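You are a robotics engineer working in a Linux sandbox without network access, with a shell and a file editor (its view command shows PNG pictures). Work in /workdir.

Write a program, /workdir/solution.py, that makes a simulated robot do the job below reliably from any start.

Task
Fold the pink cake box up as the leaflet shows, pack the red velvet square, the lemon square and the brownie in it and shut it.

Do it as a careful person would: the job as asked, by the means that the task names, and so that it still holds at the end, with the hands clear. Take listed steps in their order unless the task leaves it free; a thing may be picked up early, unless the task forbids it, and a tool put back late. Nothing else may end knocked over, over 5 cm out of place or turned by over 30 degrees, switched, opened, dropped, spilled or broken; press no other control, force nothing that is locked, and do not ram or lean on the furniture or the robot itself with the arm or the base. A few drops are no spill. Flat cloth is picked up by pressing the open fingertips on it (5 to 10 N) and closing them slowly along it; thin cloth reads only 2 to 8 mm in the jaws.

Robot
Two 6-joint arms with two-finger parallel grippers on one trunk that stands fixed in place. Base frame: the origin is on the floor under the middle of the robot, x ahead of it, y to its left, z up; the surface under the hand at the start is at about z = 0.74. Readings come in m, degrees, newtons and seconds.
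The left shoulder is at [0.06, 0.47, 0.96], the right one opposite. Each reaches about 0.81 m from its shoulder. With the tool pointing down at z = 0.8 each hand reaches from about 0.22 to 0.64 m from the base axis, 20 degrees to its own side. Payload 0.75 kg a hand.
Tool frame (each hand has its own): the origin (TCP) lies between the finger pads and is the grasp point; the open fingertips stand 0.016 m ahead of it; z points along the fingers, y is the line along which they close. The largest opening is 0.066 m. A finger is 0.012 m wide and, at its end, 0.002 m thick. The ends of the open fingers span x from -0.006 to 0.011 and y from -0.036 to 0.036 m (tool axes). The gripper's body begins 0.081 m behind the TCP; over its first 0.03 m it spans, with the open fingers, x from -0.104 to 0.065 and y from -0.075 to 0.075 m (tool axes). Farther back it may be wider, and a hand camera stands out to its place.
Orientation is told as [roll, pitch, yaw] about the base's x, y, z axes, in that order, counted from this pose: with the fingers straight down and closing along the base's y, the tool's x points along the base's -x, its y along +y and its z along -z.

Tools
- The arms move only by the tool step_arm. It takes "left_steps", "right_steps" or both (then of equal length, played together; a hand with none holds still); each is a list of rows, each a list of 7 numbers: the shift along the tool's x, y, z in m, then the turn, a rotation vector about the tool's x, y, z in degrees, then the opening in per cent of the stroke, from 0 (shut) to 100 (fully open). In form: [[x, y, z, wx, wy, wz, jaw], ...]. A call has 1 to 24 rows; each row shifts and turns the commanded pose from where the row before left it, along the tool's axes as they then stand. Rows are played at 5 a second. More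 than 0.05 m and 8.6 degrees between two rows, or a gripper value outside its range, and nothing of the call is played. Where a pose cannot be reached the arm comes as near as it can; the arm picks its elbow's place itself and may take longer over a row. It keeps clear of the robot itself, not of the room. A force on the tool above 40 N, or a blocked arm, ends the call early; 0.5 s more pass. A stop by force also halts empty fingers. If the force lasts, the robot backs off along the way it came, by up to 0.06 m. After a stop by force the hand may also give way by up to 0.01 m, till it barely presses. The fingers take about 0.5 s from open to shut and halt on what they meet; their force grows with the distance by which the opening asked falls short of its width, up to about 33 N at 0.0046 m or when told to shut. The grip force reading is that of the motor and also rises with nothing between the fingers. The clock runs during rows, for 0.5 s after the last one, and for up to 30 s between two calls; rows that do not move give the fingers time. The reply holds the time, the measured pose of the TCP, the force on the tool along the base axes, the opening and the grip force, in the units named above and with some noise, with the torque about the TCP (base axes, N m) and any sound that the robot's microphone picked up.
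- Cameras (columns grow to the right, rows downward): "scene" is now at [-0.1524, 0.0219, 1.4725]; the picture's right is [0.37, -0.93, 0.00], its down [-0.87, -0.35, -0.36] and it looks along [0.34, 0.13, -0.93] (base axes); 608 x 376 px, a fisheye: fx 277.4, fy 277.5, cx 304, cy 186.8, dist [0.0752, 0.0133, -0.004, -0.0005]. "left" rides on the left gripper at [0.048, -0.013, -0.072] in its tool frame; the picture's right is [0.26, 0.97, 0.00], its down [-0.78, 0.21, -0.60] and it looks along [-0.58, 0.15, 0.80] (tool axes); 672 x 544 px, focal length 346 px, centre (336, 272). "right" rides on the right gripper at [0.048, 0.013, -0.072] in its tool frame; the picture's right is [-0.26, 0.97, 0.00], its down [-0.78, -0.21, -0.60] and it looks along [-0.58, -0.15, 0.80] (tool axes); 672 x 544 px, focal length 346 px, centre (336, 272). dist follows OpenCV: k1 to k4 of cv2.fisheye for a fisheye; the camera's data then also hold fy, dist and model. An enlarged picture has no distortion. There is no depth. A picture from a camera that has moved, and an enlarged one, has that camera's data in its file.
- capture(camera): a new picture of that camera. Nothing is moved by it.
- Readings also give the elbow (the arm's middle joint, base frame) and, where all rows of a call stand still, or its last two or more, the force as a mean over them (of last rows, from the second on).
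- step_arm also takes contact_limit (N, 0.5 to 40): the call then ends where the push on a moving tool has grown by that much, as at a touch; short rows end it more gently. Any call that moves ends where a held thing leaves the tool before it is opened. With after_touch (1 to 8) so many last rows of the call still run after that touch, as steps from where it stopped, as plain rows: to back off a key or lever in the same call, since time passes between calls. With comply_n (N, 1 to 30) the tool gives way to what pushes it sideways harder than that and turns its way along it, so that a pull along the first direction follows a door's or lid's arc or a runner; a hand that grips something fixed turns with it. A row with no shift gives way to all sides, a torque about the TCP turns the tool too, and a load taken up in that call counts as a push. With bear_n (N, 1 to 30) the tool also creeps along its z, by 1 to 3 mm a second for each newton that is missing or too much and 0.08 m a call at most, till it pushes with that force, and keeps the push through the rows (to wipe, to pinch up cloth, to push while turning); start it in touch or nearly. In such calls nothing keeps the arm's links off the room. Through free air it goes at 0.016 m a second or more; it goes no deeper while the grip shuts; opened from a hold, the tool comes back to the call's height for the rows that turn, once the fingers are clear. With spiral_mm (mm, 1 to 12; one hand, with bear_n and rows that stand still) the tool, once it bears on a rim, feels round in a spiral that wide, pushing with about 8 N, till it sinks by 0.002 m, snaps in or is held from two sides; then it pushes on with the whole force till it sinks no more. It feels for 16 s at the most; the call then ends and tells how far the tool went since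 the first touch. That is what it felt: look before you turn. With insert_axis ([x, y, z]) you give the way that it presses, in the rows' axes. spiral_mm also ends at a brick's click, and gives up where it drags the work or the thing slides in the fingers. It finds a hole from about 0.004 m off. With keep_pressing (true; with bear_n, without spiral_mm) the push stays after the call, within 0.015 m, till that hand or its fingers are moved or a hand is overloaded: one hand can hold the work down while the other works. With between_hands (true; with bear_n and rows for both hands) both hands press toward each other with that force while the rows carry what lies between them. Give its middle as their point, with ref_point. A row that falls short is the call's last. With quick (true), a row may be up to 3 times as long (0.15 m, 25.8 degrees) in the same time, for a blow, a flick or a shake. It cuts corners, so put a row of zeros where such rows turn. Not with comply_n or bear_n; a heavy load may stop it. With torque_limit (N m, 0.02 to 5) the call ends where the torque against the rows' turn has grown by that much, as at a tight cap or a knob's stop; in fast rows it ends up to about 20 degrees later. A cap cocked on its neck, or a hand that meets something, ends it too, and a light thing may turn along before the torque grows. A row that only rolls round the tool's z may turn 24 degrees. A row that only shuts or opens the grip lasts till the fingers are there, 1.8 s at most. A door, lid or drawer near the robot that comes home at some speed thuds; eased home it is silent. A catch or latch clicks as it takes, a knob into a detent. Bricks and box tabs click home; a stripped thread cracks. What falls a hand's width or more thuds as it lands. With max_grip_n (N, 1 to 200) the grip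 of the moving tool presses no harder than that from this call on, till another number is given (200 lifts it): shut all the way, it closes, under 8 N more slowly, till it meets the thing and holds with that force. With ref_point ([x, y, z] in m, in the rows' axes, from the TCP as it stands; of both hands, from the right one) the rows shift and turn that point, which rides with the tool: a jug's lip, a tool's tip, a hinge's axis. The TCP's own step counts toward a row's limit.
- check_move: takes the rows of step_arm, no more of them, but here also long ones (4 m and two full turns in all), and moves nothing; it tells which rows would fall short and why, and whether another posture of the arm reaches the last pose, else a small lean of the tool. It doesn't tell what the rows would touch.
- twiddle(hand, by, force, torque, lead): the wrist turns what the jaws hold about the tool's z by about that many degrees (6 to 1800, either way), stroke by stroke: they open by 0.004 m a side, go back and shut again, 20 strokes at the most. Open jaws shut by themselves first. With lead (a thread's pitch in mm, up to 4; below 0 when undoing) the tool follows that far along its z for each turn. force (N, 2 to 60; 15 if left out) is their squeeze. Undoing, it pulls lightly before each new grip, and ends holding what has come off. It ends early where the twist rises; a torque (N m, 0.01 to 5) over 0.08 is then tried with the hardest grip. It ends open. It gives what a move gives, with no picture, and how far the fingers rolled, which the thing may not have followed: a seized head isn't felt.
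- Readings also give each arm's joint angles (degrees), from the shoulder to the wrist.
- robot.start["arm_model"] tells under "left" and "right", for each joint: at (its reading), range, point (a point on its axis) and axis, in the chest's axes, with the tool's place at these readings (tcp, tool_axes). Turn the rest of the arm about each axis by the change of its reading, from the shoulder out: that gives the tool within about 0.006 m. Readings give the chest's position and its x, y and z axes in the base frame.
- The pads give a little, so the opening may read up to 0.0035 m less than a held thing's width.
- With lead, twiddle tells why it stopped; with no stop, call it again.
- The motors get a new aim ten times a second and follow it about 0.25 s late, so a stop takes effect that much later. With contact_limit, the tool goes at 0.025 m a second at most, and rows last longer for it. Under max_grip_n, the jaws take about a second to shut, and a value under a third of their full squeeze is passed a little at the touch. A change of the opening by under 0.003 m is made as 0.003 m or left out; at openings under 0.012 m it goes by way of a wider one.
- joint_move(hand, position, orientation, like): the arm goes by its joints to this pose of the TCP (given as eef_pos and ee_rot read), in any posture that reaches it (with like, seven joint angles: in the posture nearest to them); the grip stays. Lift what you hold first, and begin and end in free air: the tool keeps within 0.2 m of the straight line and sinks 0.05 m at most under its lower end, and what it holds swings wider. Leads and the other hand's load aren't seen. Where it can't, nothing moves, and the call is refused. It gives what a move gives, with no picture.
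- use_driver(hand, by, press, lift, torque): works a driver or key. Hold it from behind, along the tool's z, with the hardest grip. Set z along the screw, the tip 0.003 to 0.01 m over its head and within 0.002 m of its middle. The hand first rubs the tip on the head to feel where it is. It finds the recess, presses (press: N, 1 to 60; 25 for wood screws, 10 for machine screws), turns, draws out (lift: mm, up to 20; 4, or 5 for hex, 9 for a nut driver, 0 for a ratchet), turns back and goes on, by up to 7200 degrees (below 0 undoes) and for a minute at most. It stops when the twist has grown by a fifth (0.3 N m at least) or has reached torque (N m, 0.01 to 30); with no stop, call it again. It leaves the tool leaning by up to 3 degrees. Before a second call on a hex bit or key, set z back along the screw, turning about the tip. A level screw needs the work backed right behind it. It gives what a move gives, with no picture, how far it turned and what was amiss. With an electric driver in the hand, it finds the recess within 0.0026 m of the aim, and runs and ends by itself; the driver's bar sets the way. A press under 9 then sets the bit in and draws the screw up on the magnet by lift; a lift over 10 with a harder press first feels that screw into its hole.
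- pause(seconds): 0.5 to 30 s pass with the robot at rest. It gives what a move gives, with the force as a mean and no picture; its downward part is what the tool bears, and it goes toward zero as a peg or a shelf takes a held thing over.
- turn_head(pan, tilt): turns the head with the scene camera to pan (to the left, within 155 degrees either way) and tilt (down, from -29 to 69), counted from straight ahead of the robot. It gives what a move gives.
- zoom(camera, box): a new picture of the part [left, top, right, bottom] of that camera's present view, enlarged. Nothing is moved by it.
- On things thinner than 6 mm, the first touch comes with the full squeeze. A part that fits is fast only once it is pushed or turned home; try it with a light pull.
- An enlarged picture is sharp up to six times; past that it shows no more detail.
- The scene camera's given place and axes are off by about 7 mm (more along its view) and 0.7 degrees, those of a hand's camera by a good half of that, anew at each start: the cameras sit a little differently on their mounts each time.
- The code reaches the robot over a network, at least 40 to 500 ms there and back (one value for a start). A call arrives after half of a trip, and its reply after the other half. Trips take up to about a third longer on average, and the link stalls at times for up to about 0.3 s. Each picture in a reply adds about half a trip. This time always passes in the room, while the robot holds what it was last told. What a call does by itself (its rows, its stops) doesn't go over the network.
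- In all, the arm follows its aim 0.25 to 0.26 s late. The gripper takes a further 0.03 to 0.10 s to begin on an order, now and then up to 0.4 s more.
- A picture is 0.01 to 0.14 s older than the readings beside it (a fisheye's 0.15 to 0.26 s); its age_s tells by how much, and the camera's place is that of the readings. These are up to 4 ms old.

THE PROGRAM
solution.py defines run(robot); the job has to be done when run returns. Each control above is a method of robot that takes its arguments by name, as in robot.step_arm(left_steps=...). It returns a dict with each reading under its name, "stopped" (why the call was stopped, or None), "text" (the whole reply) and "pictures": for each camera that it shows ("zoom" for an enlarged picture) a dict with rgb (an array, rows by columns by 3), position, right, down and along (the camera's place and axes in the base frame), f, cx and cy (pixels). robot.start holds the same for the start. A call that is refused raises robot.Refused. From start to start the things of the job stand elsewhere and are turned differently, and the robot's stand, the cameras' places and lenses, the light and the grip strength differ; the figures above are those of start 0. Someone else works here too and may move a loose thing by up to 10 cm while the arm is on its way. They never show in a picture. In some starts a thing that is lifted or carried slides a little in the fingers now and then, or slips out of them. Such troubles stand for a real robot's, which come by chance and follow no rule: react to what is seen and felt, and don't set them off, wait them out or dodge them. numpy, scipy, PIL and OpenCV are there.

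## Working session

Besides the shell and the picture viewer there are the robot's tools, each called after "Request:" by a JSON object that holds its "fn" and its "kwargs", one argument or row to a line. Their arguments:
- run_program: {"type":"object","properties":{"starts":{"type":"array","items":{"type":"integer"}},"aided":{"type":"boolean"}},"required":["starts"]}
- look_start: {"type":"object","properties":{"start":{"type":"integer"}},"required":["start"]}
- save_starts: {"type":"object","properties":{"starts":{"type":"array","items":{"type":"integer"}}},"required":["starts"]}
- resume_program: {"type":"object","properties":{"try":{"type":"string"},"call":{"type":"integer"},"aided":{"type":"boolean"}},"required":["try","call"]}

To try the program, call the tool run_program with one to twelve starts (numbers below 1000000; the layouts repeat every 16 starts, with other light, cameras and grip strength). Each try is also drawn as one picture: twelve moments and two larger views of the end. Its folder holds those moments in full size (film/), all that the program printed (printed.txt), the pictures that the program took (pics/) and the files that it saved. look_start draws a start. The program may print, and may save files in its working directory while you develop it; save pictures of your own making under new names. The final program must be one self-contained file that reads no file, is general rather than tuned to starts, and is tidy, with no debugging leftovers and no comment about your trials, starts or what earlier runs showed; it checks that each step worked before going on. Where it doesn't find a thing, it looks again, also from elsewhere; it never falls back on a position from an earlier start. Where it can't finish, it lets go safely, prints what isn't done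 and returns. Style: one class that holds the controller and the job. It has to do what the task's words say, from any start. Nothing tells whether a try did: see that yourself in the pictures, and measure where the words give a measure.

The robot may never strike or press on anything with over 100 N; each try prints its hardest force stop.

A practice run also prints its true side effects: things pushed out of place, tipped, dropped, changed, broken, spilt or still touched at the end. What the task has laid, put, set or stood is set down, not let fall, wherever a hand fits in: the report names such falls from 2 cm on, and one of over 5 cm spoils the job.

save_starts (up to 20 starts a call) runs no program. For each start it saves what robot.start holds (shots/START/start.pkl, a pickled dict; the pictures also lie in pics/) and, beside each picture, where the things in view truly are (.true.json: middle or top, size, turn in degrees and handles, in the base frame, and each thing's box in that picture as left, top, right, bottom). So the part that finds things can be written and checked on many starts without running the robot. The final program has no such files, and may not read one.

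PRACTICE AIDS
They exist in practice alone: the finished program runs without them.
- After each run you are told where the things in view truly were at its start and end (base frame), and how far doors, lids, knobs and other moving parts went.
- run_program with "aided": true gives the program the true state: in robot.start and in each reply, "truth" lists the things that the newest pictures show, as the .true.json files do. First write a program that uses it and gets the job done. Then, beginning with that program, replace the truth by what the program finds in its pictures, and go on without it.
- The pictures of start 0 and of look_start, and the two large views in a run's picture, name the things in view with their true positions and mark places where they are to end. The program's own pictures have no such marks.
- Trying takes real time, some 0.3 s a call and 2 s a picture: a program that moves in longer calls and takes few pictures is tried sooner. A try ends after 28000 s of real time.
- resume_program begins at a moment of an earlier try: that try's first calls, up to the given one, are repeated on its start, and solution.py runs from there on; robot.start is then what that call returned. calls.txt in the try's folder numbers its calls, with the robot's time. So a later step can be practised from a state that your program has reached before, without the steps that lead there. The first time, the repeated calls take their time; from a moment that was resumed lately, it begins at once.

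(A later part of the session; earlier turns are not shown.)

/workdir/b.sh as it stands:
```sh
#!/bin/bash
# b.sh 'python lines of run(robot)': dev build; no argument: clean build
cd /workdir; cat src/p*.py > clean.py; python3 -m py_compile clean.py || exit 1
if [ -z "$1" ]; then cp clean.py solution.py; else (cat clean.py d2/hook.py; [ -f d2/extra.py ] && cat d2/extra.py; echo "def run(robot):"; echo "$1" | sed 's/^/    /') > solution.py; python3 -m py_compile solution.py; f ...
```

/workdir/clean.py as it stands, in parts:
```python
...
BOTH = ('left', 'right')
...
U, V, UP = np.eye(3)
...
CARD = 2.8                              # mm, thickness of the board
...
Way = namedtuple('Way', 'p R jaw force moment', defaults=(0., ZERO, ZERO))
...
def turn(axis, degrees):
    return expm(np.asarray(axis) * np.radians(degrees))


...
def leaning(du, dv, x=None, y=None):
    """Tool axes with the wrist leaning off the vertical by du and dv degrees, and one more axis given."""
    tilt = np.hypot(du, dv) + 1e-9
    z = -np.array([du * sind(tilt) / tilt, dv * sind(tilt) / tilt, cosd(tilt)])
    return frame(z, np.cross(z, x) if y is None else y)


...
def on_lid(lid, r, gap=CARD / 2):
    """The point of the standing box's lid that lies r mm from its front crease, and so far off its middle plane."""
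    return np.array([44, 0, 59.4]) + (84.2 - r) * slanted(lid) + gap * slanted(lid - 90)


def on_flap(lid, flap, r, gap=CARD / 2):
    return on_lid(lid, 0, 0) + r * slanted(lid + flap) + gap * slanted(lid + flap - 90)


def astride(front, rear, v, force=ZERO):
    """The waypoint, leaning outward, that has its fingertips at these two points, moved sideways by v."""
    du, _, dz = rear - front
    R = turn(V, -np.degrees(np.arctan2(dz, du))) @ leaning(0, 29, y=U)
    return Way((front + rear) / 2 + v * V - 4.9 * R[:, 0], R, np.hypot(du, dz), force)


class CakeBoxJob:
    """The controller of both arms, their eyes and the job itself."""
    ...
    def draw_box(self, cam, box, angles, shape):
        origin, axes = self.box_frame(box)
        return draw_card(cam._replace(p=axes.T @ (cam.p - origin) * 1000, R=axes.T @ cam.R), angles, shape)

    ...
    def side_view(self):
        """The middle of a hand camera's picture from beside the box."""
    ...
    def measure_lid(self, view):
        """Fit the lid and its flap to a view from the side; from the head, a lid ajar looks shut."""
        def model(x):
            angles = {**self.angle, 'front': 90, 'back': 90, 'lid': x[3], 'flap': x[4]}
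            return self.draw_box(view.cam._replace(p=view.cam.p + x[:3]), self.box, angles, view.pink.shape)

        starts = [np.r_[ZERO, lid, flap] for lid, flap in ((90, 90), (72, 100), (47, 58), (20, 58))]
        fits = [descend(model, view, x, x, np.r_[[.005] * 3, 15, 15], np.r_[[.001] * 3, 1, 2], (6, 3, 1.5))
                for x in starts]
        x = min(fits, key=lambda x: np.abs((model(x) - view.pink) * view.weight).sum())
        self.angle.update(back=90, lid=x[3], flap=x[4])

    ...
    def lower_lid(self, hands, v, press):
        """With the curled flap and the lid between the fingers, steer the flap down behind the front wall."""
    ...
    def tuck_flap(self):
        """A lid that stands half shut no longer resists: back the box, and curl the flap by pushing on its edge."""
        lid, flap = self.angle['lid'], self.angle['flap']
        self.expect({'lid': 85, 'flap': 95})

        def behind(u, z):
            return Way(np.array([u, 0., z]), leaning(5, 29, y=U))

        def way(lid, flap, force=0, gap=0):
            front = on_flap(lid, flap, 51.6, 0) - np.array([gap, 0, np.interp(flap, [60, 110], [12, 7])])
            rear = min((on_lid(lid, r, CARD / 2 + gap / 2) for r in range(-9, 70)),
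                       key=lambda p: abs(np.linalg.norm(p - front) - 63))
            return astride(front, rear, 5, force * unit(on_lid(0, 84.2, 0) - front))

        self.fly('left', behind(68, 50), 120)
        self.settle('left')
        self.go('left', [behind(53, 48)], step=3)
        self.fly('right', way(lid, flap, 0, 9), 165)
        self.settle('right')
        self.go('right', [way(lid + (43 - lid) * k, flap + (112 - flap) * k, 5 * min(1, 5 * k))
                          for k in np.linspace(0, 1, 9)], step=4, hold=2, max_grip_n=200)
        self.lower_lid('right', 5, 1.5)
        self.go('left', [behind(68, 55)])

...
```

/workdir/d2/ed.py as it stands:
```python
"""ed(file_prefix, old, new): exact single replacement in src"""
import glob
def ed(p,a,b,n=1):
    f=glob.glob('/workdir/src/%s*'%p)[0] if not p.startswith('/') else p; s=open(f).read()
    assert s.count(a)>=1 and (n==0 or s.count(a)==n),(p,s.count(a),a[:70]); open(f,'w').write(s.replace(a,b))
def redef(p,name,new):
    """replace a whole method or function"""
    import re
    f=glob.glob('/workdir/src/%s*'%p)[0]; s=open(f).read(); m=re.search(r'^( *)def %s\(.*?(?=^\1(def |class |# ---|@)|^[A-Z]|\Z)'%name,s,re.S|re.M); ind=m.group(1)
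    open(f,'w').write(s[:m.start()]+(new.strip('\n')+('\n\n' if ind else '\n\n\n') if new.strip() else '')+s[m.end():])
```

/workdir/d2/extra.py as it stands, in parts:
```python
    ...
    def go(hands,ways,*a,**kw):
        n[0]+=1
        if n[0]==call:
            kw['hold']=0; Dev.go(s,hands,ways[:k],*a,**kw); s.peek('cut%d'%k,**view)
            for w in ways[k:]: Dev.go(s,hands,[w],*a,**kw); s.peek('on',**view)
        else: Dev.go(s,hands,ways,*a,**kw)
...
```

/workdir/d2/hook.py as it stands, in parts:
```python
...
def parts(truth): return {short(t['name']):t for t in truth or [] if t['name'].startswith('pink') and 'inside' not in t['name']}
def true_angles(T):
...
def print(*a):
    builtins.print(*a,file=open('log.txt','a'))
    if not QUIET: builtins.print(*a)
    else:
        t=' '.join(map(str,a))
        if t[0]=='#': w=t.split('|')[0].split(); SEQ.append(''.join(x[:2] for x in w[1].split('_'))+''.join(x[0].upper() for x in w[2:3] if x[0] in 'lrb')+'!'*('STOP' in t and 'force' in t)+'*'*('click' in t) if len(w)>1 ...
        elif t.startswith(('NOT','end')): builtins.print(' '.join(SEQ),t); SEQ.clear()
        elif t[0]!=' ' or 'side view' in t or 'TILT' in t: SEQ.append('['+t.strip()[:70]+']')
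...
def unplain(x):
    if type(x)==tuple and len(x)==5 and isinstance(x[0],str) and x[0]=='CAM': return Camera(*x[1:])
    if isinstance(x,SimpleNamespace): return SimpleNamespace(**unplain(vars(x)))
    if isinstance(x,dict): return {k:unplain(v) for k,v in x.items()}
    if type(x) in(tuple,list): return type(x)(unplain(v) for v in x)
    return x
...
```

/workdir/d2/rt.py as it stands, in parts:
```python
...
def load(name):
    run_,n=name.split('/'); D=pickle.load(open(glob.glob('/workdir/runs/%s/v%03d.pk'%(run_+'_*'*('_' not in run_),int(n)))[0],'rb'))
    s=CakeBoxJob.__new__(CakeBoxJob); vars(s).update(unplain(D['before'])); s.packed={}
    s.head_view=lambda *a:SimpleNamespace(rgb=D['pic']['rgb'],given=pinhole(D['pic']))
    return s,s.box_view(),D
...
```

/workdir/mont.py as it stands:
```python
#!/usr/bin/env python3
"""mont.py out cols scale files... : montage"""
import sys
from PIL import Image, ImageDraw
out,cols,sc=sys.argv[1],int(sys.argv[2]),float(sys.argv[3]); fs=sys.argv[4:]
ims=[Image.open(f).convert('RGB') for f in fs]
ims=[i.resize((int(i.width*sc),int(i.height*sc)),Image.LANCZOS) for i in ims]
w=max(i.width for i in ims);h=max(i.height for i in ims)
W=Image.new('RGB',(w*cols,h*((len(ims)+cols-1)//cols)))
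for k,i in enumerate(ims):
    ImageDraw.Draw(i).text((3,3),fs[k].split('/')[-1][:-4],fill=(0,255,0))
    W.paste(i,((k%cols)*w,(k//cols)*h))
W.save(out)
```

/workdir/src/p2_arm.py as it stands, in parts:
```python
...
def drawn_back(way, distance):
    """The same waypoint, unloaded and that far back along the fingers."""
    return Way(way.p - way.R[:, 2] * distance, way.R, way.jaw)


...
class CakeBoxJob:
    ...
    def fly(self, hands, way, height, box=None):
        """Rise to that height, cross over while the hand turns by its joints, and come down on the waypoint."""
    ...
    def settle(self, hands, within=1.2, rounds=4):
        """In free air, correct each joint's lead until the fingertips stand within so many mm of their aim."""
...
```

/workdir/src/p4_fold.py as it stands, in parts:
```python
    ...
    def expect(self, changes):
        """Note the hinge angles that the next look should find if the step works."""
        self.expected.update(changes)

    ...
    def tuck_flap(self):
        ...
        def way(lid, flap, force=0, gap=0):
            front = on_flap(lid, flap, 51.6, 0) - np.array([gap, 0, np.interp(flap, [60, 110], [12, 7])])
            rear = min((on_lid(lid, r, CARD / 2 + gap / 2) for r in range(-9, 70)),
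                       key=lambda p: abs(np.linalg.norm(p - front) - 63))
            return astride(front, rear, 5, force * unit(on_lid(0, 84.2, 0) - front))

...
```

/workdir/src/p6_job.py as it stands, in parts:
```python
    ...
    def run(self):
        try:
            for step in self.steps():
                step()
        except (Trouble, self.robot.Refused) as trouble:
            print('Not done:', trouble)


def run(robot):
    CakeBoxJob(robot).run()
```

```bash
cd /workdir; python3 - <<'E'
exec(open('d2/ed.py').read())
ed('p2','''    """The waypoint, leaning outward, that has its fingertips at these two points, moved sideways by v."""
    du, _, dz = rear - front
    R = turn(V, -np.degrees(np.arctan2(dz, du))) @ leaning(0, 29, y=U)''','''    """The waypoint that has its fingertips at these two points; moved sideways by v, it also leans outward."""
    du, _, dz = rear - front
    R = turn(V, -np.degrees(np.arctan2(dz, du))) @ leaning(0, .43 * v, y=U)''')
ed('p4',"Way(np.array([u, 0., z]), leaning(5, 29, y=U))","Way(np.array([u, 5., z]), leaning(22, 30, y=U))")
ed('p4',"behind(68, 50), 120","behind(62, 48), 120")
ed('p4',"behind(53, 48)","behind(49, 46)")
ed('p4',"behind(68, 55)","behind(66, 55)")
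ed('p4',"astride(front, rear, 5,","astride(front, rear, 10,")
ed('p4',"lower_lid('right', 5, 1.5)","lower_lid('right', 10, 1.5)")
E
./b.sh; python3 d2/mock.py tuck_flap; python3 d2/mock.py 25 0 3 tuck_flap;  python3 d2/mock.py -20 10 -3 tuck_flap; sed -n 1395,1403p clean.py
```

```text
   tuck_flap:1400 hands 15
   tuck_flap:1402 hands 2
   tuck_flap:1400 hands 8
   tuck_flap:1402 hands 2
rows 308
   tuck_flap:1395 fly L limit1 5
   tuck_flap:1400 hands 15
   tuck_flap:1402 hands 2
   tuck_flap:1403 L limit1 5
   tuck_flap:1395 fly L limit1 5
   tuck_flap:1400 hands 8
   tuck_flap:1402 hands 2
   tuck_flap:1403 L limit1 5
rows 308
   tuck_flap:1400 hands 15, R platform -4
   tuck_flap:1402 R platform -3, hands 2
   tuck_flap:1400 hands 8, R platform -3
   tuck_flap:1402 R platform -3, hands 2
rows 308
        self.fly('left', behind(62, 48), 120)
        self.settle('left')
        self.go('left', [behind(49, 46)], step=3)
        self.fly('right', way(lid, flap, 0, 9), 165)
        self.settle('right')
        self.go('right', [way(lid + (43 - lid) * k, flap + (112 - flap) * k, 5 * min(1, 5 * k))
                          for k in np.linspace(0, 1, 9)], step=4, hold=2, max_grip_n=200)
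        self.lower_lid('right', 10, 1.5)
        self.go('left', [behind(66, 55)])
```

```bash
cd /workdir; sed -n 1,19p d2/mock.py | cut -c1-330; python3 - <<'E'
exec(open('clean.py').read())
for k in np.linspace(0,1,9):
    lid,flap=52+(43-52)*k,46+66*k
    front = on_flap(lid, flap, 51.6, 0) - np.array([0, 0, np.interp(flap, [60, 110], [12, 7])])
    rear = min((on_lid(lid, r, CARD / 2) for r in range(-9, 70)), key=lambda p: abs(np.linalg.norm(p - front) - 63))
    d=rear-front; print(lid,flap,front.round(),rear.round(),np.degrees(np.arctan2(d[2],d[0])).round(),np.degrees(np.arctan2(59.4-front[2]-9,44-front[0])).round())
E
```

```text
"""dry run of the fold primitives with perfect tracking: python3 d2/mock.py [dx dy dheading] [names]"""
import cv2,sys,os,pickle,numpy as np,itertools,traceback
from scipy.spatial import cKDTree
os.chdir('/tmp'); exec(compile(''.join(open('/workdir/src/'+f).read() for f in sorted(os.listdir('/workdir/src')) if f.startswith('p')),'/workdir/clean.py','exec'))
def boxpts(x,y,z,d=10):
    A=[np.linspace(a,b,int((b-a)/d)+2) for a,b in(x,y,z)]; P=np.array(list(itertools.product(*A))); return P[((P==P.min(0))|(P==P.max(0))).any(1)]
BODY=np.vstack([boxpts((-38,22),(-75,75),(-123,-97)),boxpts((22,66),(-24,24),(-115,-92)),boxpts((-122,-70),(-22,22),(-162,-113)),boxpts((-70,20),(-25,25),(-162,-123)),boxpts((-32,32),(-32,32),(-250,-162),15)])
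def cloud(s,h,q,jaw):
    F=[(x,g*(jaw/2+y),-d) for d in range(0,97,8) for g in(1,-1) for x in(-4.9-.35*min(d,70),0,4.9+.25*min(d,70)) for y in(.09*min(d,60),2.2+.42*min(d,55))]
    p,R,P,A=s.actual(h,q); return p+np.vstack([BODY,F])@R.T/1000
class Mock:
    class Refused(Exception): pass
    def __init__(m): m.start=pickle.load(open('/workdir/shots/7/start.pkl','rb')); m.n=0; m.rows=0
    def reply(m,**kw):
        m.n+=1; m.rows+=len(kw.get('left_steps',kw.get('right_steps',[]))); r=dict(m.start); r['stopped']=None
        for h in BOTH:
            q=m.s.arm[h].q; p,R=m.s.nominal(h,q)[:2]; r[h+'_eef_pos']=p; r[h+'_ee_rot']=to_rpy(R); r[h+'_joint angles']=np.degrees(np.insert(q,2,0)); r[h+'_opening']=(m.s.arm[h].jaw or getattr(m,'held',0))/1000
        return r
    def __getattr__(m,k): return m.reply
52.0 46.0 [-73.   0.  92.] [-12.   0. 105.] 12.0 -20.0
50.875 54.25 [-71.   0.  87.] [-11.   0. 106.] 18.0 -18.0
49.75 62.5 [-68.   0.  83.] [-10.   0. 107.] 23.0 -16.0
48.625 70.75 [-64.   0.  79.] [ -8.   0. 107.] 26.0 -15.0
47.5 79.0 [-60.   0.  75.] [ -4.   0. 105.] 28.0 -14.0
46.375 87.25 [-54.   0.  73.] [  1.   0. 102.] 28.0 -13.0
45.25 95.5 [-48.   0.  70.] [ 9.  0. 96.] 24.0 -12.0
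44.125 103.75 [-42.   0.  69.] [18.  0. 89.] 18.0 -12.0
43.0 112.0 [-35.   0.  67.] [-18.   0. 128.] 74.0 -12.0
```

```bash
cd /workdir; python3 - <<'E'
exec(open('d2/ed.py').read())
ed('p4','''            rear = min((on_lid(lid, r, CARD / 2 + gap / 2) for r in range(-9, 70)),
                       key=lambda p: abs(np.linalg.norm(p - front) - 63))
''','''            rear = on_lid(lid, np.interp(flap, [65, 85, 112], [11, 21, 50]) - gap, CARD / 2 + gap / 2)
''')
ed('p4','''        self.lower_lid('right', 10, 1.5)
        self.go('left', [behind(66, 55)])
''','''        self.go('left', [behind(62, 48), drawn_back(behind(62, 48), 110)])
        self.lower_lid('right', 10, 1.5)
''')
E
cat >> d2/extra.py <<'E'
def spoil(s):
    """push the lid down with the flap outside"""
    def push(lid,r,force,gap=CARD/2): return astride(on_lid(lid,r,gap)+np.array([-60,0,25.]),on_lid(lid,r,gap),68,-force*UP)
    s.expect({'lid':50,'flap':46}); s.fly(BOTH,push(5,8,0,10),190); s.go(BOTH,[push(a,8+a/4,2+a/15) for a in range(5,91,8)]+[push(90,30,9)],step=5,hold=6); s.go(BOTH,[push(a,30,0,4) for a in (80,60,40)]+[push(40,30,0,40)],step=8)
E
./b.sh; python3 d2/mock.py tuck_flap; python3 d2/mock.py -20 10 -3 tuck_flap
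./b.sh "s=begin(robot,['118_start17/643']); s.limit=2; f=lambda:spoil(s); f.__name__='spoil'; s.attempt(f); s.watch('tuck_flap',5,at=(0,0,80),half=56); play(s,'shut')"
```

```text
   tuck_flap:1397 fly R lid 6
   tuck_flap:1399 hands 13
   tuck_flap:1397 fly R lid 6
   tuck_flap:1399 hands 13
rows 272
   tuck_flap:1397 fly R lid 6
   tuck_flap:1399 hands 13
   tuck_flap:1397 fly R lid 6
   tuck_flap:1399 hands 13
rows 272
```

Request:
{"fn": "resume_program", "kwargs": {
  "try": "118_start17",
  "call": 643,
  "aided": true
}}

```text
start 17: the program ran to its end; ended at 1357 s after 20 calls; force stops 0; side effects: none; picture: runs/123_start17/film.png
truly, at the start (base frame, m): pink cake box middle [0.399, 0.019, 0.741], turned -85.0 degrees; red velvet square middle [0.498, 0.305, 0.755], turned 150.0 degrees; pink cake box inside top [0.403, 0.02, 0.743], turned -85.0 degrees; lemon square middle [0.528, 0.227, 0.754], turned -46.0 degrees; brownie middle [0.497, -0.285, 0.752], turned 37.0 degrees; pink cake box right wall top middle [0.413, -0.15, 0.741], turned to -0.0 degrees (shut 90.0, open 0.0); pink cake box right outer wall middle [0.411, -0.118, 0.741], turned to -0.0 degrees (shut 90.0, open 0.0); pink cake box right inner wall middle [0.416, -0.181, 0.741], turned to 0.0 degrees (shut 90.0, open 0.0); pink cake box right front ear middle [0.338, -0.11, 0.741], turned to -0.0 degrees (shut 90.0, open 0.0); pink cake box right back ear middle [0.48, -0.098, 0.741], turned to 0.0 degrees (shut 90.0, open 0.0); push pop lid middle [0.52, 0.473, 0.754], turned -90.0 degrees; push pop lid middle [0.43, 0.473, 0.754], turned -90.0 degrees; pink cake box right lid wing middle [0.552, -0.086, 0.741], turned to 0.0 degrees (shut 90.0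, open 0.0); pink cake box front wall middle [0.327, 0.013, 0.741], turned to -0.0 degrees (shut 90.0, open 0.0); pink cake box left inner wall middle [0.382, 0.22, 0.741], turned to -0.0 degrees (shut 90.0, open 0.0); pink cake box back wall middle [0.472, 0.026, 0.741], turned to -0.0 degrees (shut 90.0, open 0.0)
truly, at the end (base frame, m): pink cake box middle [0.379, 0.0, 0.741], turned -90.0 degrees; red velvet square middle [0.389, -0.001, 0.758], turned 92.0 degrees; pink cake box inside top [0.383, 0.0, 0.743], turned -90.0 degrees; lemon square middle [0.389, 0.05, 0.757], turned 178.0 degrees; brownie middle [0.38, -0.054, 0.755], turned 93.0 degrees; butter cube middle [0.315, -0.433, 0.757], turned -85.0 degrees; butter plate middle [0.315, -0.46, 0.744], turned -90.0 degrees; butter cube middle [0.315, -0.487, 0.757], turned -94.0 degrees; creaming paddle middle [0.445, -0.46, 0.786], turned 0.0 degrees; push pop lid middle [0.43, 0.473, 0.754], turned -90.0 degrees; push pop lid middle [0.52, 0.473, 0.754], turned -90.0 degrees; swirl-topped sponge middle [0.437, 0.572, 0.766], turned -90.0 degrees; pink cake box right lid wing middle [0.4, -0.096, 0.84], turned to 91.9 degrees (shut 90.0, open 0.0); pink cake box right wall top middle [0.379, -0.105, 0.8], turned to 82.3 degrees (shut 90.0, open 0.0); pink cake box left wall top middle [0.38, 0.105, 0.8], turned to 83.4 degrees (shut 90.0, open 0.0); pink cake box left lid wing middle [0.4, 0.096, 0.84], turned to 93.7 degrees (shut 90.0, open 0.0)
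truly, parts that move: pink cake box right wall top turns from 90 (shut) to 0 (open) degrees: -0 at the start, -0 to 82.3 on the way, 82.3 at the end; pink cake box right outer wall turns from 90 (shut) to 0 (open) degrees: -0 at the start, -0 to 89.6 on the way, 89.6 at the end; pink cake box right inner wall turns from 90 (shut) to 0 (open) degrees: 0 at the start, 0 to 97 on the way, 97 at the end; pink cake box right front ear turns from 90 (shut) to 0 (open) degrees: -0 at the start, -0 to 89.3 on the way, 89.3 at the end; pink cake box right back ear turns from 90 (shut) to 0 (open) degrees: 0 at the start, 0 to 0 on the way, 0 at the end; pink cake box right lid wing turns from 90 (shut) to 0 (open) degrees: 0 at the start, 0 to 92.7 on the way, 91.9 at the end; pink cake box front wall turns from 90 (shut) to 0 (open) degrees: -0 at the start, -0 to -0 on the way, -0 at the end; pink cake box left inner wall turns from 90 (shut) to 0 (open) degrees: -0 at the start, -0 to 95.8 on the way, 95.8 at the end
#649 spoil | lid81? fl-38? | 19,-1,-2 ERR[71.  -0.9  0.5] m65
#650 spoil | lid99? fl-13? | 17,-1,-2 ERR[69.9 -0.7  0.5] m52
#651 spoil | lid-16? fl59? | -50,-1,-2 ERR[ 2.8 -0.1  0.3] 
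#663 stand_back | B103? | 7,-1,-0 ERR[2.9 0.1 0.1] 
NOT DONE: dev limit 
end #663 sim 1356s real 37s cpu 10s
```

```bash
cd /workdir; cat >> d2/extra.py <<'E'
def spoil(s):
    """push the lid down with the flap outside"""
    def push(lid,r,force,gap=CARD/2): return astride(on_lid(lid,r,gap)+np.array([-60,0,20.]),on_lid(lid,r,gap),68,-force*UP)
    def way(lid,flap,rf,rl,force,gap=CARD/2): return astride(on_flap(lid,flap,rf,gap),on_lid(lid,rl,gap),68,-force*UP)
    s.expect({'lid':50,'flap':46}); s.fly(BOTH,way(5,58,24,-3,0,13),190); s.settle(BOTH,rounds=2)
    s.go(BOTH,[way(5,62,24,4,.5),way(12,66,24,8,2),way(22,66,20,12,3),way(35,62,18,16,3),way(45,60,15,20,3),push(55,20,3),push(70,22,4),push(80,25,6),push(90,30,9)],step=5,hold=6); s.go(BOTH,[push(a,30,0,4) for a in (80,60,40)]+[push(40,30,0,40)],step=8)
E
./b.sh "s=begin(robot,['118_start17/643']); s.limit=2; f=lambda:spoil(s); f.__name__='spoil'; s.attempt(f); s.watch('tuck_flap',5,at=(0,0,80),half=56); play(s,'shut')"
```

```text
(no output)
```

Request:
{"fn": "resume_program", "kwargs": {
  "try": "118_start17",
  "call": 643,
  "aided": true
}}

```text
start 17: the program ran to its end; ended at 1389 s after 44 calls; force stops 0; side effects: none; picture: runs/124_start17/film.png
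truly, at the start (base frame, m): pink cake box middle [0.399, 0.019, 0.741], turned -85.0 degrees; red velvet square middle [0.498, 0.305, 0.755], turned 150.0 degrees; pink cake box inside top [0.403, 0.02, 0.743], turned -85.0 degrees; lemon square middle [0.528, 0.227, 0.754], turned -46.0 degrees; brownie middle [0.497, -0.285, 0.752], turned 37.0 degrees; pink cake box right wall top middle [0.413, -0.15, 0.741], turned to -0.0 degrees (shut 90.0, open 0.0); pink cake box right outer wall middle [0.411, -0.118, 0.741], turned to -0.0 degrees (shut 90.0, open 0.0); pink cake box right inner wall middle [0.416, -0.181, 0.741], turned to 0.0 degrees (shut 90.0, open 0.0); pink cake box right front ear middle [0.338, -0.11, 0.741], turned to -0.0 degrees (shut 90.0, open 0.0); pink cake box right back ear middle [0.48, -0.098, 0.741], turned to 0.0 degrees (shut 90.0, open 0.0); push pop lid middle [0.52, 0.473, 0.754], turned -90.0 degrees; push pop lid middle [0.43, 0.473, 0.754], turned -90.0 degrees; pink cake box right lid wing middle [0.552, -0.086, 0.741], turned to 0.0 degrees (shut 90.0, open 0.0); pink cake box front wall middle [0.327, 0.013, 0.741], turned to -0.0 degrees (shut 90.0, open 0.0); pink cake box left inner wall middle [0.382, 0.22, 0.741], turned to -0.0 degrees (shut 90.0, open 0.0); pink cake box back wall middle [0.472, 0.026, 0.741], turned to -0.0 degrees (shut 90.0, open 0.0)
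truly, at the end (base frame, m): pink cake box middle [0.37, 0.003, 0.741], turned -91.0 degrees; red velvet square middle [0.377, 0.003, 0.758], turned 90.0 degrees; pink cake box inside top [0.374, 0.003, 0.743], turned -91.0 degrees; lemon square middle [0.377, 0.054, 0.757], turned 174.0 degrees; brownie middle [0.365, -0.051, 0.755], turned 90.0 degrees; butter cube middle [0.315, -0.433, 0.757], turned -85.0 degrees; butter plate middle [0.315, -0.46, 0.744], turned -90.0 degrees; butter cube middle [0.315, -0.487, 0.757], turned -94.0 degrees; creaming paddle middle [0.445, -0.46, 0.786], turned 0.0 degrees; push pop lid middle [0.43, 0.473, 0.754], turned -90.0 degrees; swirl-topped sponge middle [0.437, 0.572, 0.766], turned -90.0 degrees; pink cake box left wall top middle [0.372, 0.108, 0.8], turned to 83.4 degrees (shut 90.0, open 0.0); pink cake box right wall top middle [0.367, -0.103, 0.8], turned to 82.2 degrees (shut 90.0, open 0.0); pink cake box left lid wing middle [0.369, 0.098, 0.809], turned to 93.4 degrees (shut 90.0, open 0.0); pink cake box right lid wing middle [0.365, -0.093, 0.809], turned to 92.7 degrees (shut 90.0, open 0.0); pink cake box left outer wall middle [0.372, 0.111, 0.771], turned to 89.5 degrees (shut 90.0, open 0.0)
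truly, parts that move: pink cake box right wall top turns from 90 (shut) to 0 (open) degrees: -0 at the start, -0 to 82.2 on the way, 82.2 at the end; pink cake box right outer wall turns from 90 (shut) to 0 (open) degrees: -0 at the start, -0 to 89.6 on the way, 89.6 at the end; pink cake box right inner wall turns from 90 (shut) to 0 (open) degrees: 0 at the start, 0 to 97 on the way, 97 at the end; pink cake box right front ear turns from 90 (shut) to 0 (open) degrees: -0 at the start, -0 to 89.3 on the way, 89.3 at the end; pink cake box right back ear turns from 90 (shut) to 0 (open) degrees: 0 at the start, 0 to 0 on the way, 0 at the end; pink cake box right lid wing turns from 90 (shut) to 0 (open) degrees: 0 at the start, 0 to 92.7 on the way, 92.7 at the end; pink cake box front wall turns from 90 (shut) to 0 (open) degrees: -0 at the start, -0 to 90.9 on the way, 89.4 at the end; pink cake box left inner wall turns from 90 (shut) to 0 (open) degrees: -0 at the start, -0 to 95.8 on the way, 95.8 at the end
#651 spoil | lid69? fl30? | 1,-1,-0 ERR[3.5 0.1 0.7] 
     side view: lid 47 flap 43 (50.1)
   L1396.0  | B90 lid50 Li96 fl26 | d-4,0,0 t0 l-1,0,-9 F20,-15,-7 o0
   L1399.0  | | d-4,0,0 t0 l-2,-1,-7 F13,-10,-5 o0 r-2,-1,1 F-9,-15,-1 o61
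   L1399.1  | fl34 lid44 | d1,-1,1 t0 l-2,-1,-6 F13,-9,-5 o0 r24,12,-2 F8,16,-2 o61
   L1399.2  | | d1,-1,1 t0 l-2,-1,-6 F10,-8,-5 o0 r25,11,3 F1,2,4 o61
   L1399.3  | | d1,-1,1 t0 l-2,-1,-5 F11,-8,-6 o0 r21,9,5 F-5,-10,2 o61
   L1399.4  | lid34 fl41 | d1,0,1 t1 l-1,0,-5 F9,-6,-5 o0 r23,7,7 F-9,-15,1 o61
   L1401.0  | fl39 | d5,0,1 t0 l-3,0,-7 F0,-1,-7 o0 r25,8,6 F-7,-10,2 o61
   L1359.0  STOP#674(lost) | lid70 fl-40 | d-3,2,-1 t0 l0,0,0 F-1,1,0 o0 r-2,3,-4 F9,14,3 o43
   L1361.0  | fl-70 lid89 | d-6,2,-1 t0 l0,-1,1 F-1,0,0 o0 r5,3,0 F7,11,21 o65
   L1362.0  | fl-14 lid52 | d-7,3,-1 t0 l1,-1,1 F0,0,0 o0 r1,2,-3 F0,0,-8 o64
#684 tuck_flap | lid72? fl95? | -4,1,-1 
     side view: lid 35 flap 44 (50.5)
NOT DONE: dev limit 
end #687 sim 1388s real 62s cpu 4s
```

```bash
cd /workdir; ls runs/124_start17/pics | head -30; ls runs/124_start17/*.pk; python3 - <<'E'
import glob
f=sorted(glob.glob('/workdir/runs/124_start17/pics/*.png')); print(len(f))
import subprocess
subprocess.run(['python3','mont.py','/tmp/m.png','4','0.6']+f[:12])
E
```

```text
706_zoom.json
706_zoom.png
714_zoom.json
714_zoom.png
716_left.json
716_left.png
720_zoom.json
720_zoom.png
726_zoom.json
726_zoom.png
728_zoom.json
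728_zoom.png
730_zoom.json
730_zoom.png
732_zoom.json
732_zoom.png
734_zoom.json
734_zoom.png
736_zoom.json
736_zoom.png
741_zoom.json
741_zoom.png
743_zoom.json
743_zoom.png
746_zoom.json
746_zoom.png
748_zoom.json
748_zoom.png
750_left.json
750_left.png
runs/124_start17/h653.pk
runs/124_start17/h686.pk
runs/124_start17/lag.pk
runs/124_start17/log.pk
runs/124_start17/v651.pk
runs/124_start17/v684.pk
15
```

View /tmp/m.png

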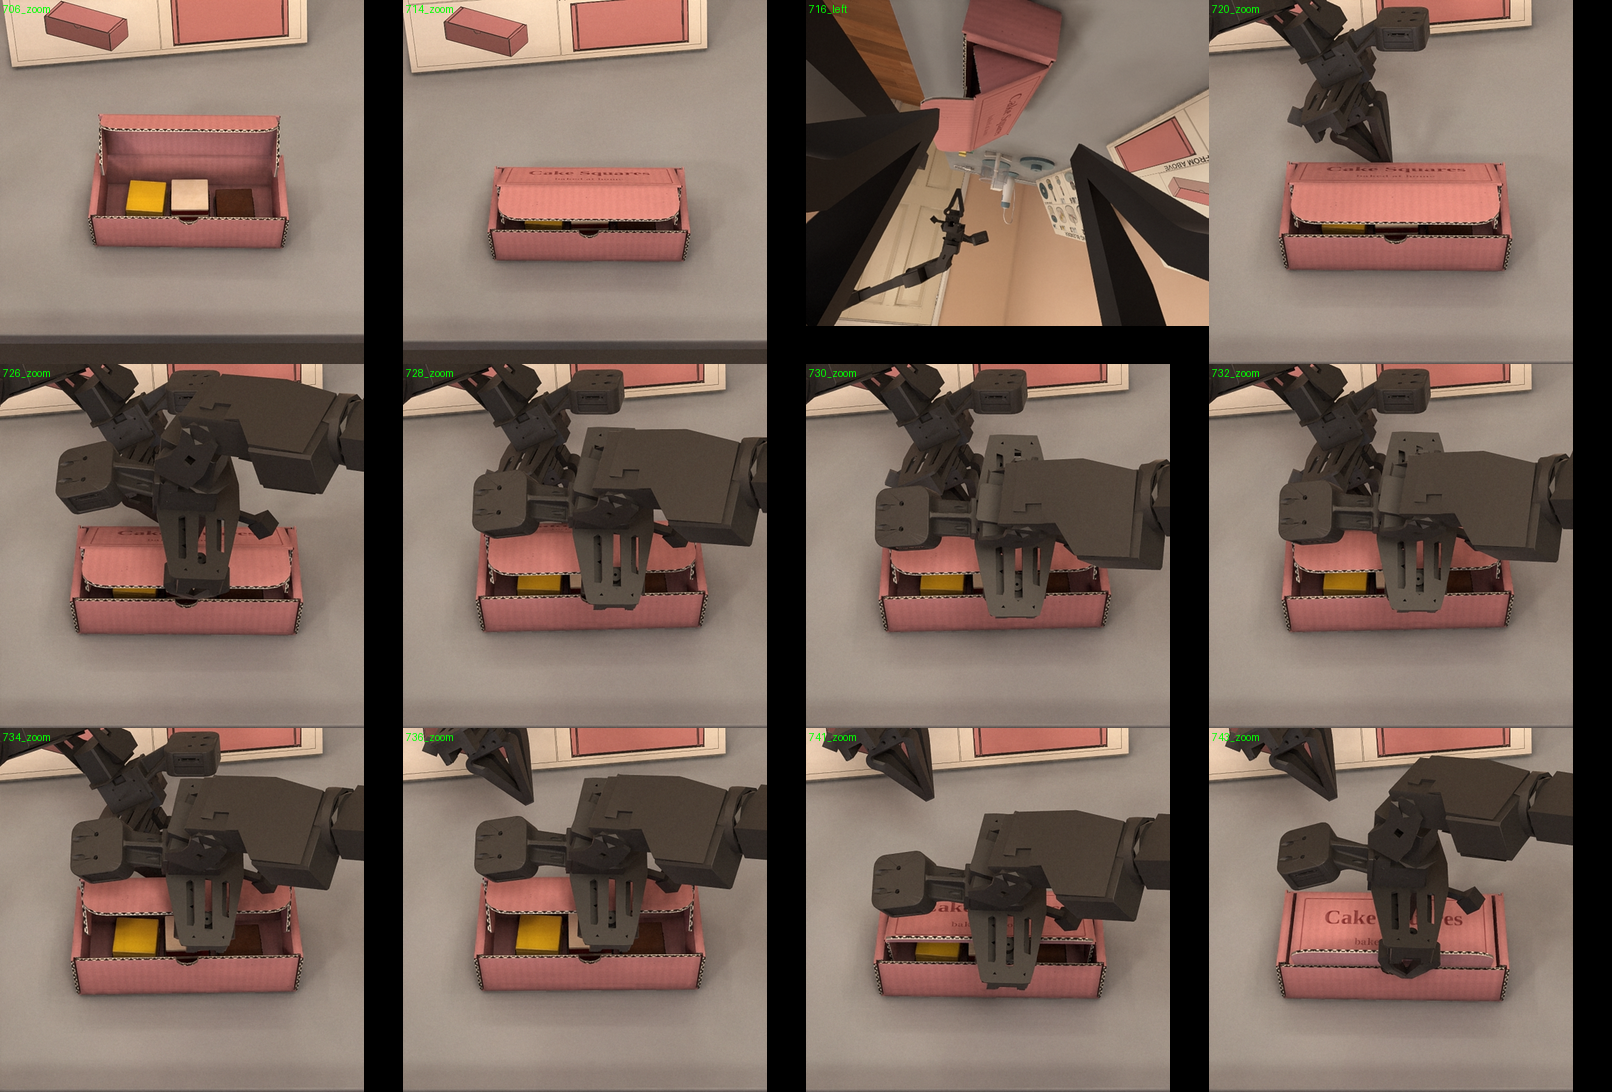

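```bash
cd /workdir; ls d2; cat > d2/sd.py <<'E'
"""offline side view fit: sd.py RUN/N ..."""
import sys,glob,pickle
exec(open('/workdir/clean.py').read()); exec(open('/workdir/d2/hook.py').read())
import builtins; print=builtins.print
tiles=[]
for a in sys.argv[1:]:
    run_,n=a.split('/'); d=pickle.load(open('/workdir/runs/%s/h%s.pk'%(run_,n),'rb')); fs=sorted(glob.glob('/workdir/runs/%s/s*.pkl'%run_)); f=[f for f in fs if int(f[-7:-4])>=int(n)][0]
    s=CakeBoxJob.__new__(CakeBoxJob); vars(s).update(unplain(pickle.load(open(f,'rb'))))
    s.fly=lambda *a:0; s.rest=lambda *a:0; s.hand_view=lambda h:SimpleNamespace(rgb=d['pic']['rgb']); s.hand_camera=lambda v:unplain(d['cam'])
    v=s.side_view(); s.measure_lid(v); T=true_angles(parts(d['truth']))
    print(a,'lid %.0f flap %.0f'%(s.angle['lid'],s.angle['flap']),T.get('lid'),T.get('flap'))
    m=s.draw_box(v.cam,s.box,{**s.angle,'front':90},v.pink.shape); tiles.append(np.uint8(255*np.clip(np.dstack([v.weight*.4,m,v.pink]),0,1)))
cv2.imwrite('/tmp/m.png',np.hstack(tiles))
E
ls runs/118_start17/h*.pk runs/118_start20/h*.pk | tail -30 | tr '\n' ' '; python3 d2/sd.py 124_start17/653 124_start17/686 118_start17/654 118_start20/640
```

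```text
ck.py
ck2.py
col.py
ed.py
extra.py
fm.py
hook.py
lagfit.py
lg.py
mock.py
pm.py
reach.py
rt.py
rta.py
sv.py
vis0.py
runs/118_start17/h057.pk runs/118_start17/h063.pk runs/118_start17/h085.pk runs/118_start17/h090.pk runs/118_start17/h108.pk runs/118_start17/h496.pk runs/118_start17/h522.pk runs/118_start17/h562.pk runs/118_start17/h654.pk runs/118_start17/h665.pk runs/118_start17/h676.pk runs/118_start17/h687.pk runs/118_start17/h698.pk runs/118_start17/h709.pk runs/118_start17/h720.pk runs/118_start17/h731.pk runs/118_start17/h742.pk runs/118_start20/h056.pk runs/118_start20/h078.pk runs/118_start20/h097.pk runs/118_start20/h459.pk runs/118_start20/h461.pk runs/118_start20/h487.pk runs/118_start20/h568.pk runs/118_start20/h640.pk runs/118_start20/h650.pk 124_start17/653 lid 47 flap 43 50.1 26.1
124_start17/686 lid 35 flap 44 50.5 -13.7
118_start17/654 lid 52 flap 48 49.56709245201034 51.3
118_start20/640 lid 89 flap 88 91.5 None
```

View /tmp/m.png

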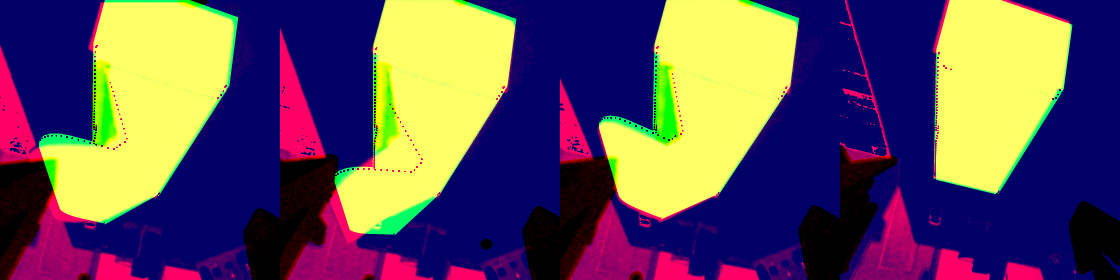

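```bash
cd /workdir; python3 - <<'E'
exec(open('d2/ed.py').read())
ed('p3',"((90, 90), (72, 100), (47, 58), (20, 58))]","((90, 90), (72, 100), (50, 55), (50, 15), (20, 58))]")
ed('p3',"np.r_[[.005] * 3, 15, 15]","np.r_[[.003] * 3, 15, 25]")
ed('p4',"5 * min(1, 5 * k))","4.5 * k)")
s=open('d2/extra.py').read().replace("push(80,25,6),push(90,30,9)],step=5,hold=6)","push(78,25,5),push(83,28,6)],step=5,hold=12)"); open('d2/extra.py','w').write(s)
E
./b.sh; python3 d2/sd.py 124_start17/653 124_start17/686 118_start17/654 118_start17/742 118_start20/640 118_start20/650
./b.sh "s=begin(robot,['118_start17/643']); s.limit=2; f=lambda:spoil(s); f.__name__='spoil'; s.attempt(f); s.watch('tuck_flap',5,at=(0,0,80),half=56); play(s,'shut')"
```

```text
124_start17/653 lid 53 flap 20 50.1 26.1
124_start17/686 lid 53 flap -13 50.5 -13.7
118_start17/654 lid 52 flap 48 49.56709245201034 51.3
118_start17/742 lid 56 flap 44 52.93288388173778 47.8
118_start20/640 lid 89 flap 87 91.5 None
118_start20/650 lid 89 flap 88 91.5 None
```

Request:
{"fn": "resume_program", "kwargs": {
  "try": "118_start17",
  "call": 643,
  "aided": true
}}

```text
start 17: the program ran to its end; ended at 1389 s after 46 calls; force stops 0; side effects: none; picture: runs/125_start17/film.png
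truly, at the start (base frame, m): pink cake box middle [0.399, 0.019, 0.741], turned -85.0 degrees; red velvet square middle [0.498, 0.305, 0.755], turned 150.0 degrees; pink cake box inside top [0.403, 0.02, 0.743], turned -85.0 degrees; lemon square middle [0.528, 0.227, 0.754], turned -46.0 degrees; brownie middle [0.497, -0.285, 0.752], turned 37.0 degrees; pink cake box right wall top middle [0.413, -0.15, 0.741], turned to -0.0 degrees (shut 90.0, open 0.0); pink cake box right outer wall middle [0.411, -0.118, 0.741], turned to -0.0 degrees (shut 90.0, open 0.0); pink cake box right inner wall middle [0.416, -0.181, 0.741], turned to 0.0 degrees (shut 90.0, open 0.0); pink cake box right front ear middle [0.338, -0.11, 0.741], turned to -0.0 degrees (shut 90.0, open 0.0); pink cake box right back ear middle [0.48, -0.098, 0.741], turned to 0.0 degrees (shut 90.0, open 0.0); push pop lid middle [0.52, 0.473, 0.754], turned -90.0 degrees; push pop lid middle [0.43, 0.473, 0.754], turned -90.0 degrees; pink cake box right lid wing middle [0.552, -0.086, 0.741], turned to 0.0 degrees (shut 90.0, open 0.0); pink cake box front wall middle [0.327, 0.013, 0.741], turned to -0.0 degrees (shut 90.0, open 0.0); pink cake box left inner wall middle [0.382, 0.22, 0.741], turned to -0.0 degrees (shut 90.0, open 0.0); pink cake box back wall middle [0.472, 0.026, 0.741], turned to -0.0 degrees (shut 90.0, open 0.0)
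truly, at the end (base frame, m): pink cake box middle [0.351, -0.036, 0.741], turned -94.0 degrees; red velvet square middle [0.359, -0.035, 0.758], turned 87.0 degrees; pink cake box inside top [0.355, -0.037, 0.743], turned -94.0 degrees; lemon square middle [0.362, 0.017, 0.757], turned 171.0 degrees; brownie middle [0.345, -0.088, 0.755], turned 88.0 degrees; butter cube middle [0.315, -0.433, 0.757], turned -85.0 degrees; butter plate middle [0.315, -0.46, 0.744], turned -90.0 degrees; butter cube middle [0.315, -0.487, 0.757], turned -94.0 degrees; creaming paddle middle [0.445, -0.46, 0.786], turned 0.0 degrees; push pop lid middle [0.43, 0.473, 0.754], turned -90.0 degrees; pink cake box right lid wing middle [0.354, -0.133, 0.831], turned to 92.6 degrees (shut 90.0, open 0.0); pink cake box right wall top middle [0.343, -0.141, 0.8], turned to 82.3 degrees (shut 90.0, open 0.0); push pop lid middle [0.52, 0.473, 0.754], turned -90.0 degrees; pink cake box right outer wall middle [0.343, -0.145, 0.771], turned to 89.6 degrees (shut 90.0, open 0.0); swirl-topped sponge middle [0.437, 0.572, 0.766], turned -90.0 degrees; pink cake box right inner wall middle [0.343, -0.138, 0.772], turned to 97.0 degrees (shut 90.0, open 0.0)
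truly, parts that move: pink cake box right wall top turns from 90 (shut) to 0 (open) degrees: -0 at the start, -0 to 82.3 on the way, 82.3 at the end; pink cake box right outer wall turns from 90 (shut) to 0 (open) degrees: -0 at the start, -0 to 89.6 on the way, 89.6 at the end; pink cake box right inner wall turns from 90 (shut) to 0 (open) degrees: 0 at the start, 0 to 97 on the way, 97 at the end; pink cake box right front ear turns from 90 (shut) to 0 (open) degrees: -0 at the start, -0 to 89.3 on the way, 89.3 at the end; pink cake box right back ear turns from 90 (shut) to 0 (open) degrees: 0 at the start, 0 to 0 on the way, 0 at the end; pink cake box right lid wing turns from 90 (shut) to 0 (open) degrees: 0 at the start, 0 to 92.7 on the way, 92.6 at the end; pink cake box front wall turns from 90 (shut) to 0 (open) degrees: -0 at the start, -0 to 91 on the way, 90.6 at the end; pink cake box left inner wall turns from 90 (shut) to 0 (open) degrees: -0 at the start, -0 to 95.8 on the way, 95.8 at the end
#651 spoil | lid49? fl43? | 2,-2,-1 ERR[ 2.3  0.2 -0.1] 
     side view: lid 51 flap 46 (49.6)
   L1396.0  | B90 Li96 fl49 | d-2,0,0 t0 l-2,0,-8 F21,-16,-7 o0
   L1399.0  | lid51 | d0,0,0 t0 l-2,0,-6 F13,-9,-6 o0 r1,0,1 F-6,-13,1 o64
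   L1399.1  | | d0,0,0 t0 l-2,-1,-6 F13,-10,-5 o0 r6,4,-3 F7,16,-3 o64
   L1399.2  | fl51 lid48 | d0,0,0 t0 l-2,-1,-5 F11,-9,-4 o0 r10,4,2 F0,1,5 o64
   L1399.3  | fl60 lid40 | d0,0,0 t0 l-2,-1,-5 F0,0,-5 o0 r15,7,4 F-7,-14,0 o64
   L1399.4  | lid28 fl63 | d0,0,1 t1 l-1,-1,-4 F-1,1,-4 o0 r23,8,4 F-9,-15,2 o61
   L1401.0  | | d0,-1,1 t1 l-4,0,-7 F1,-1,-5 o0 r24,8,4 F-8,-12,1 o61
   L1359.0  STOP#674(lost) | lid18 fl70 | d-32,3,-1 t0 l1,0,1 F2,0,0 o0 r1,5,-3 F11,13,4 o43
   L1361.0  | lid13 fl79 | d-41,2,0 t0 l1,0,1 F1,-2,-1 o0 r5,7,-6 F7,8,15 o65
   L1362.0  STOP#681(lost) | fl52 lid15 | d-44,4,-1 t0 l1,-1,4 F-14,9,-1 o0 r1,2,-4 F0,0,-8 o63
#687 tuck_flap | B101? lid9? fl54? | -12,-38,-3 ERR[12.  -0.4  1. ] m62
#688 tuck_flap | B84? lid61? fl95? | 4,-39,-4 ERR[28.5 -1.7  0.2] m63
#689 tuck_flap | lid79? fl44? | 1,-39,-4 ERR[25.4 -1.6 -0.1] m68
NOT DONE: dev limit 
end #689 sim 1381s real 80s cpu 10s
```

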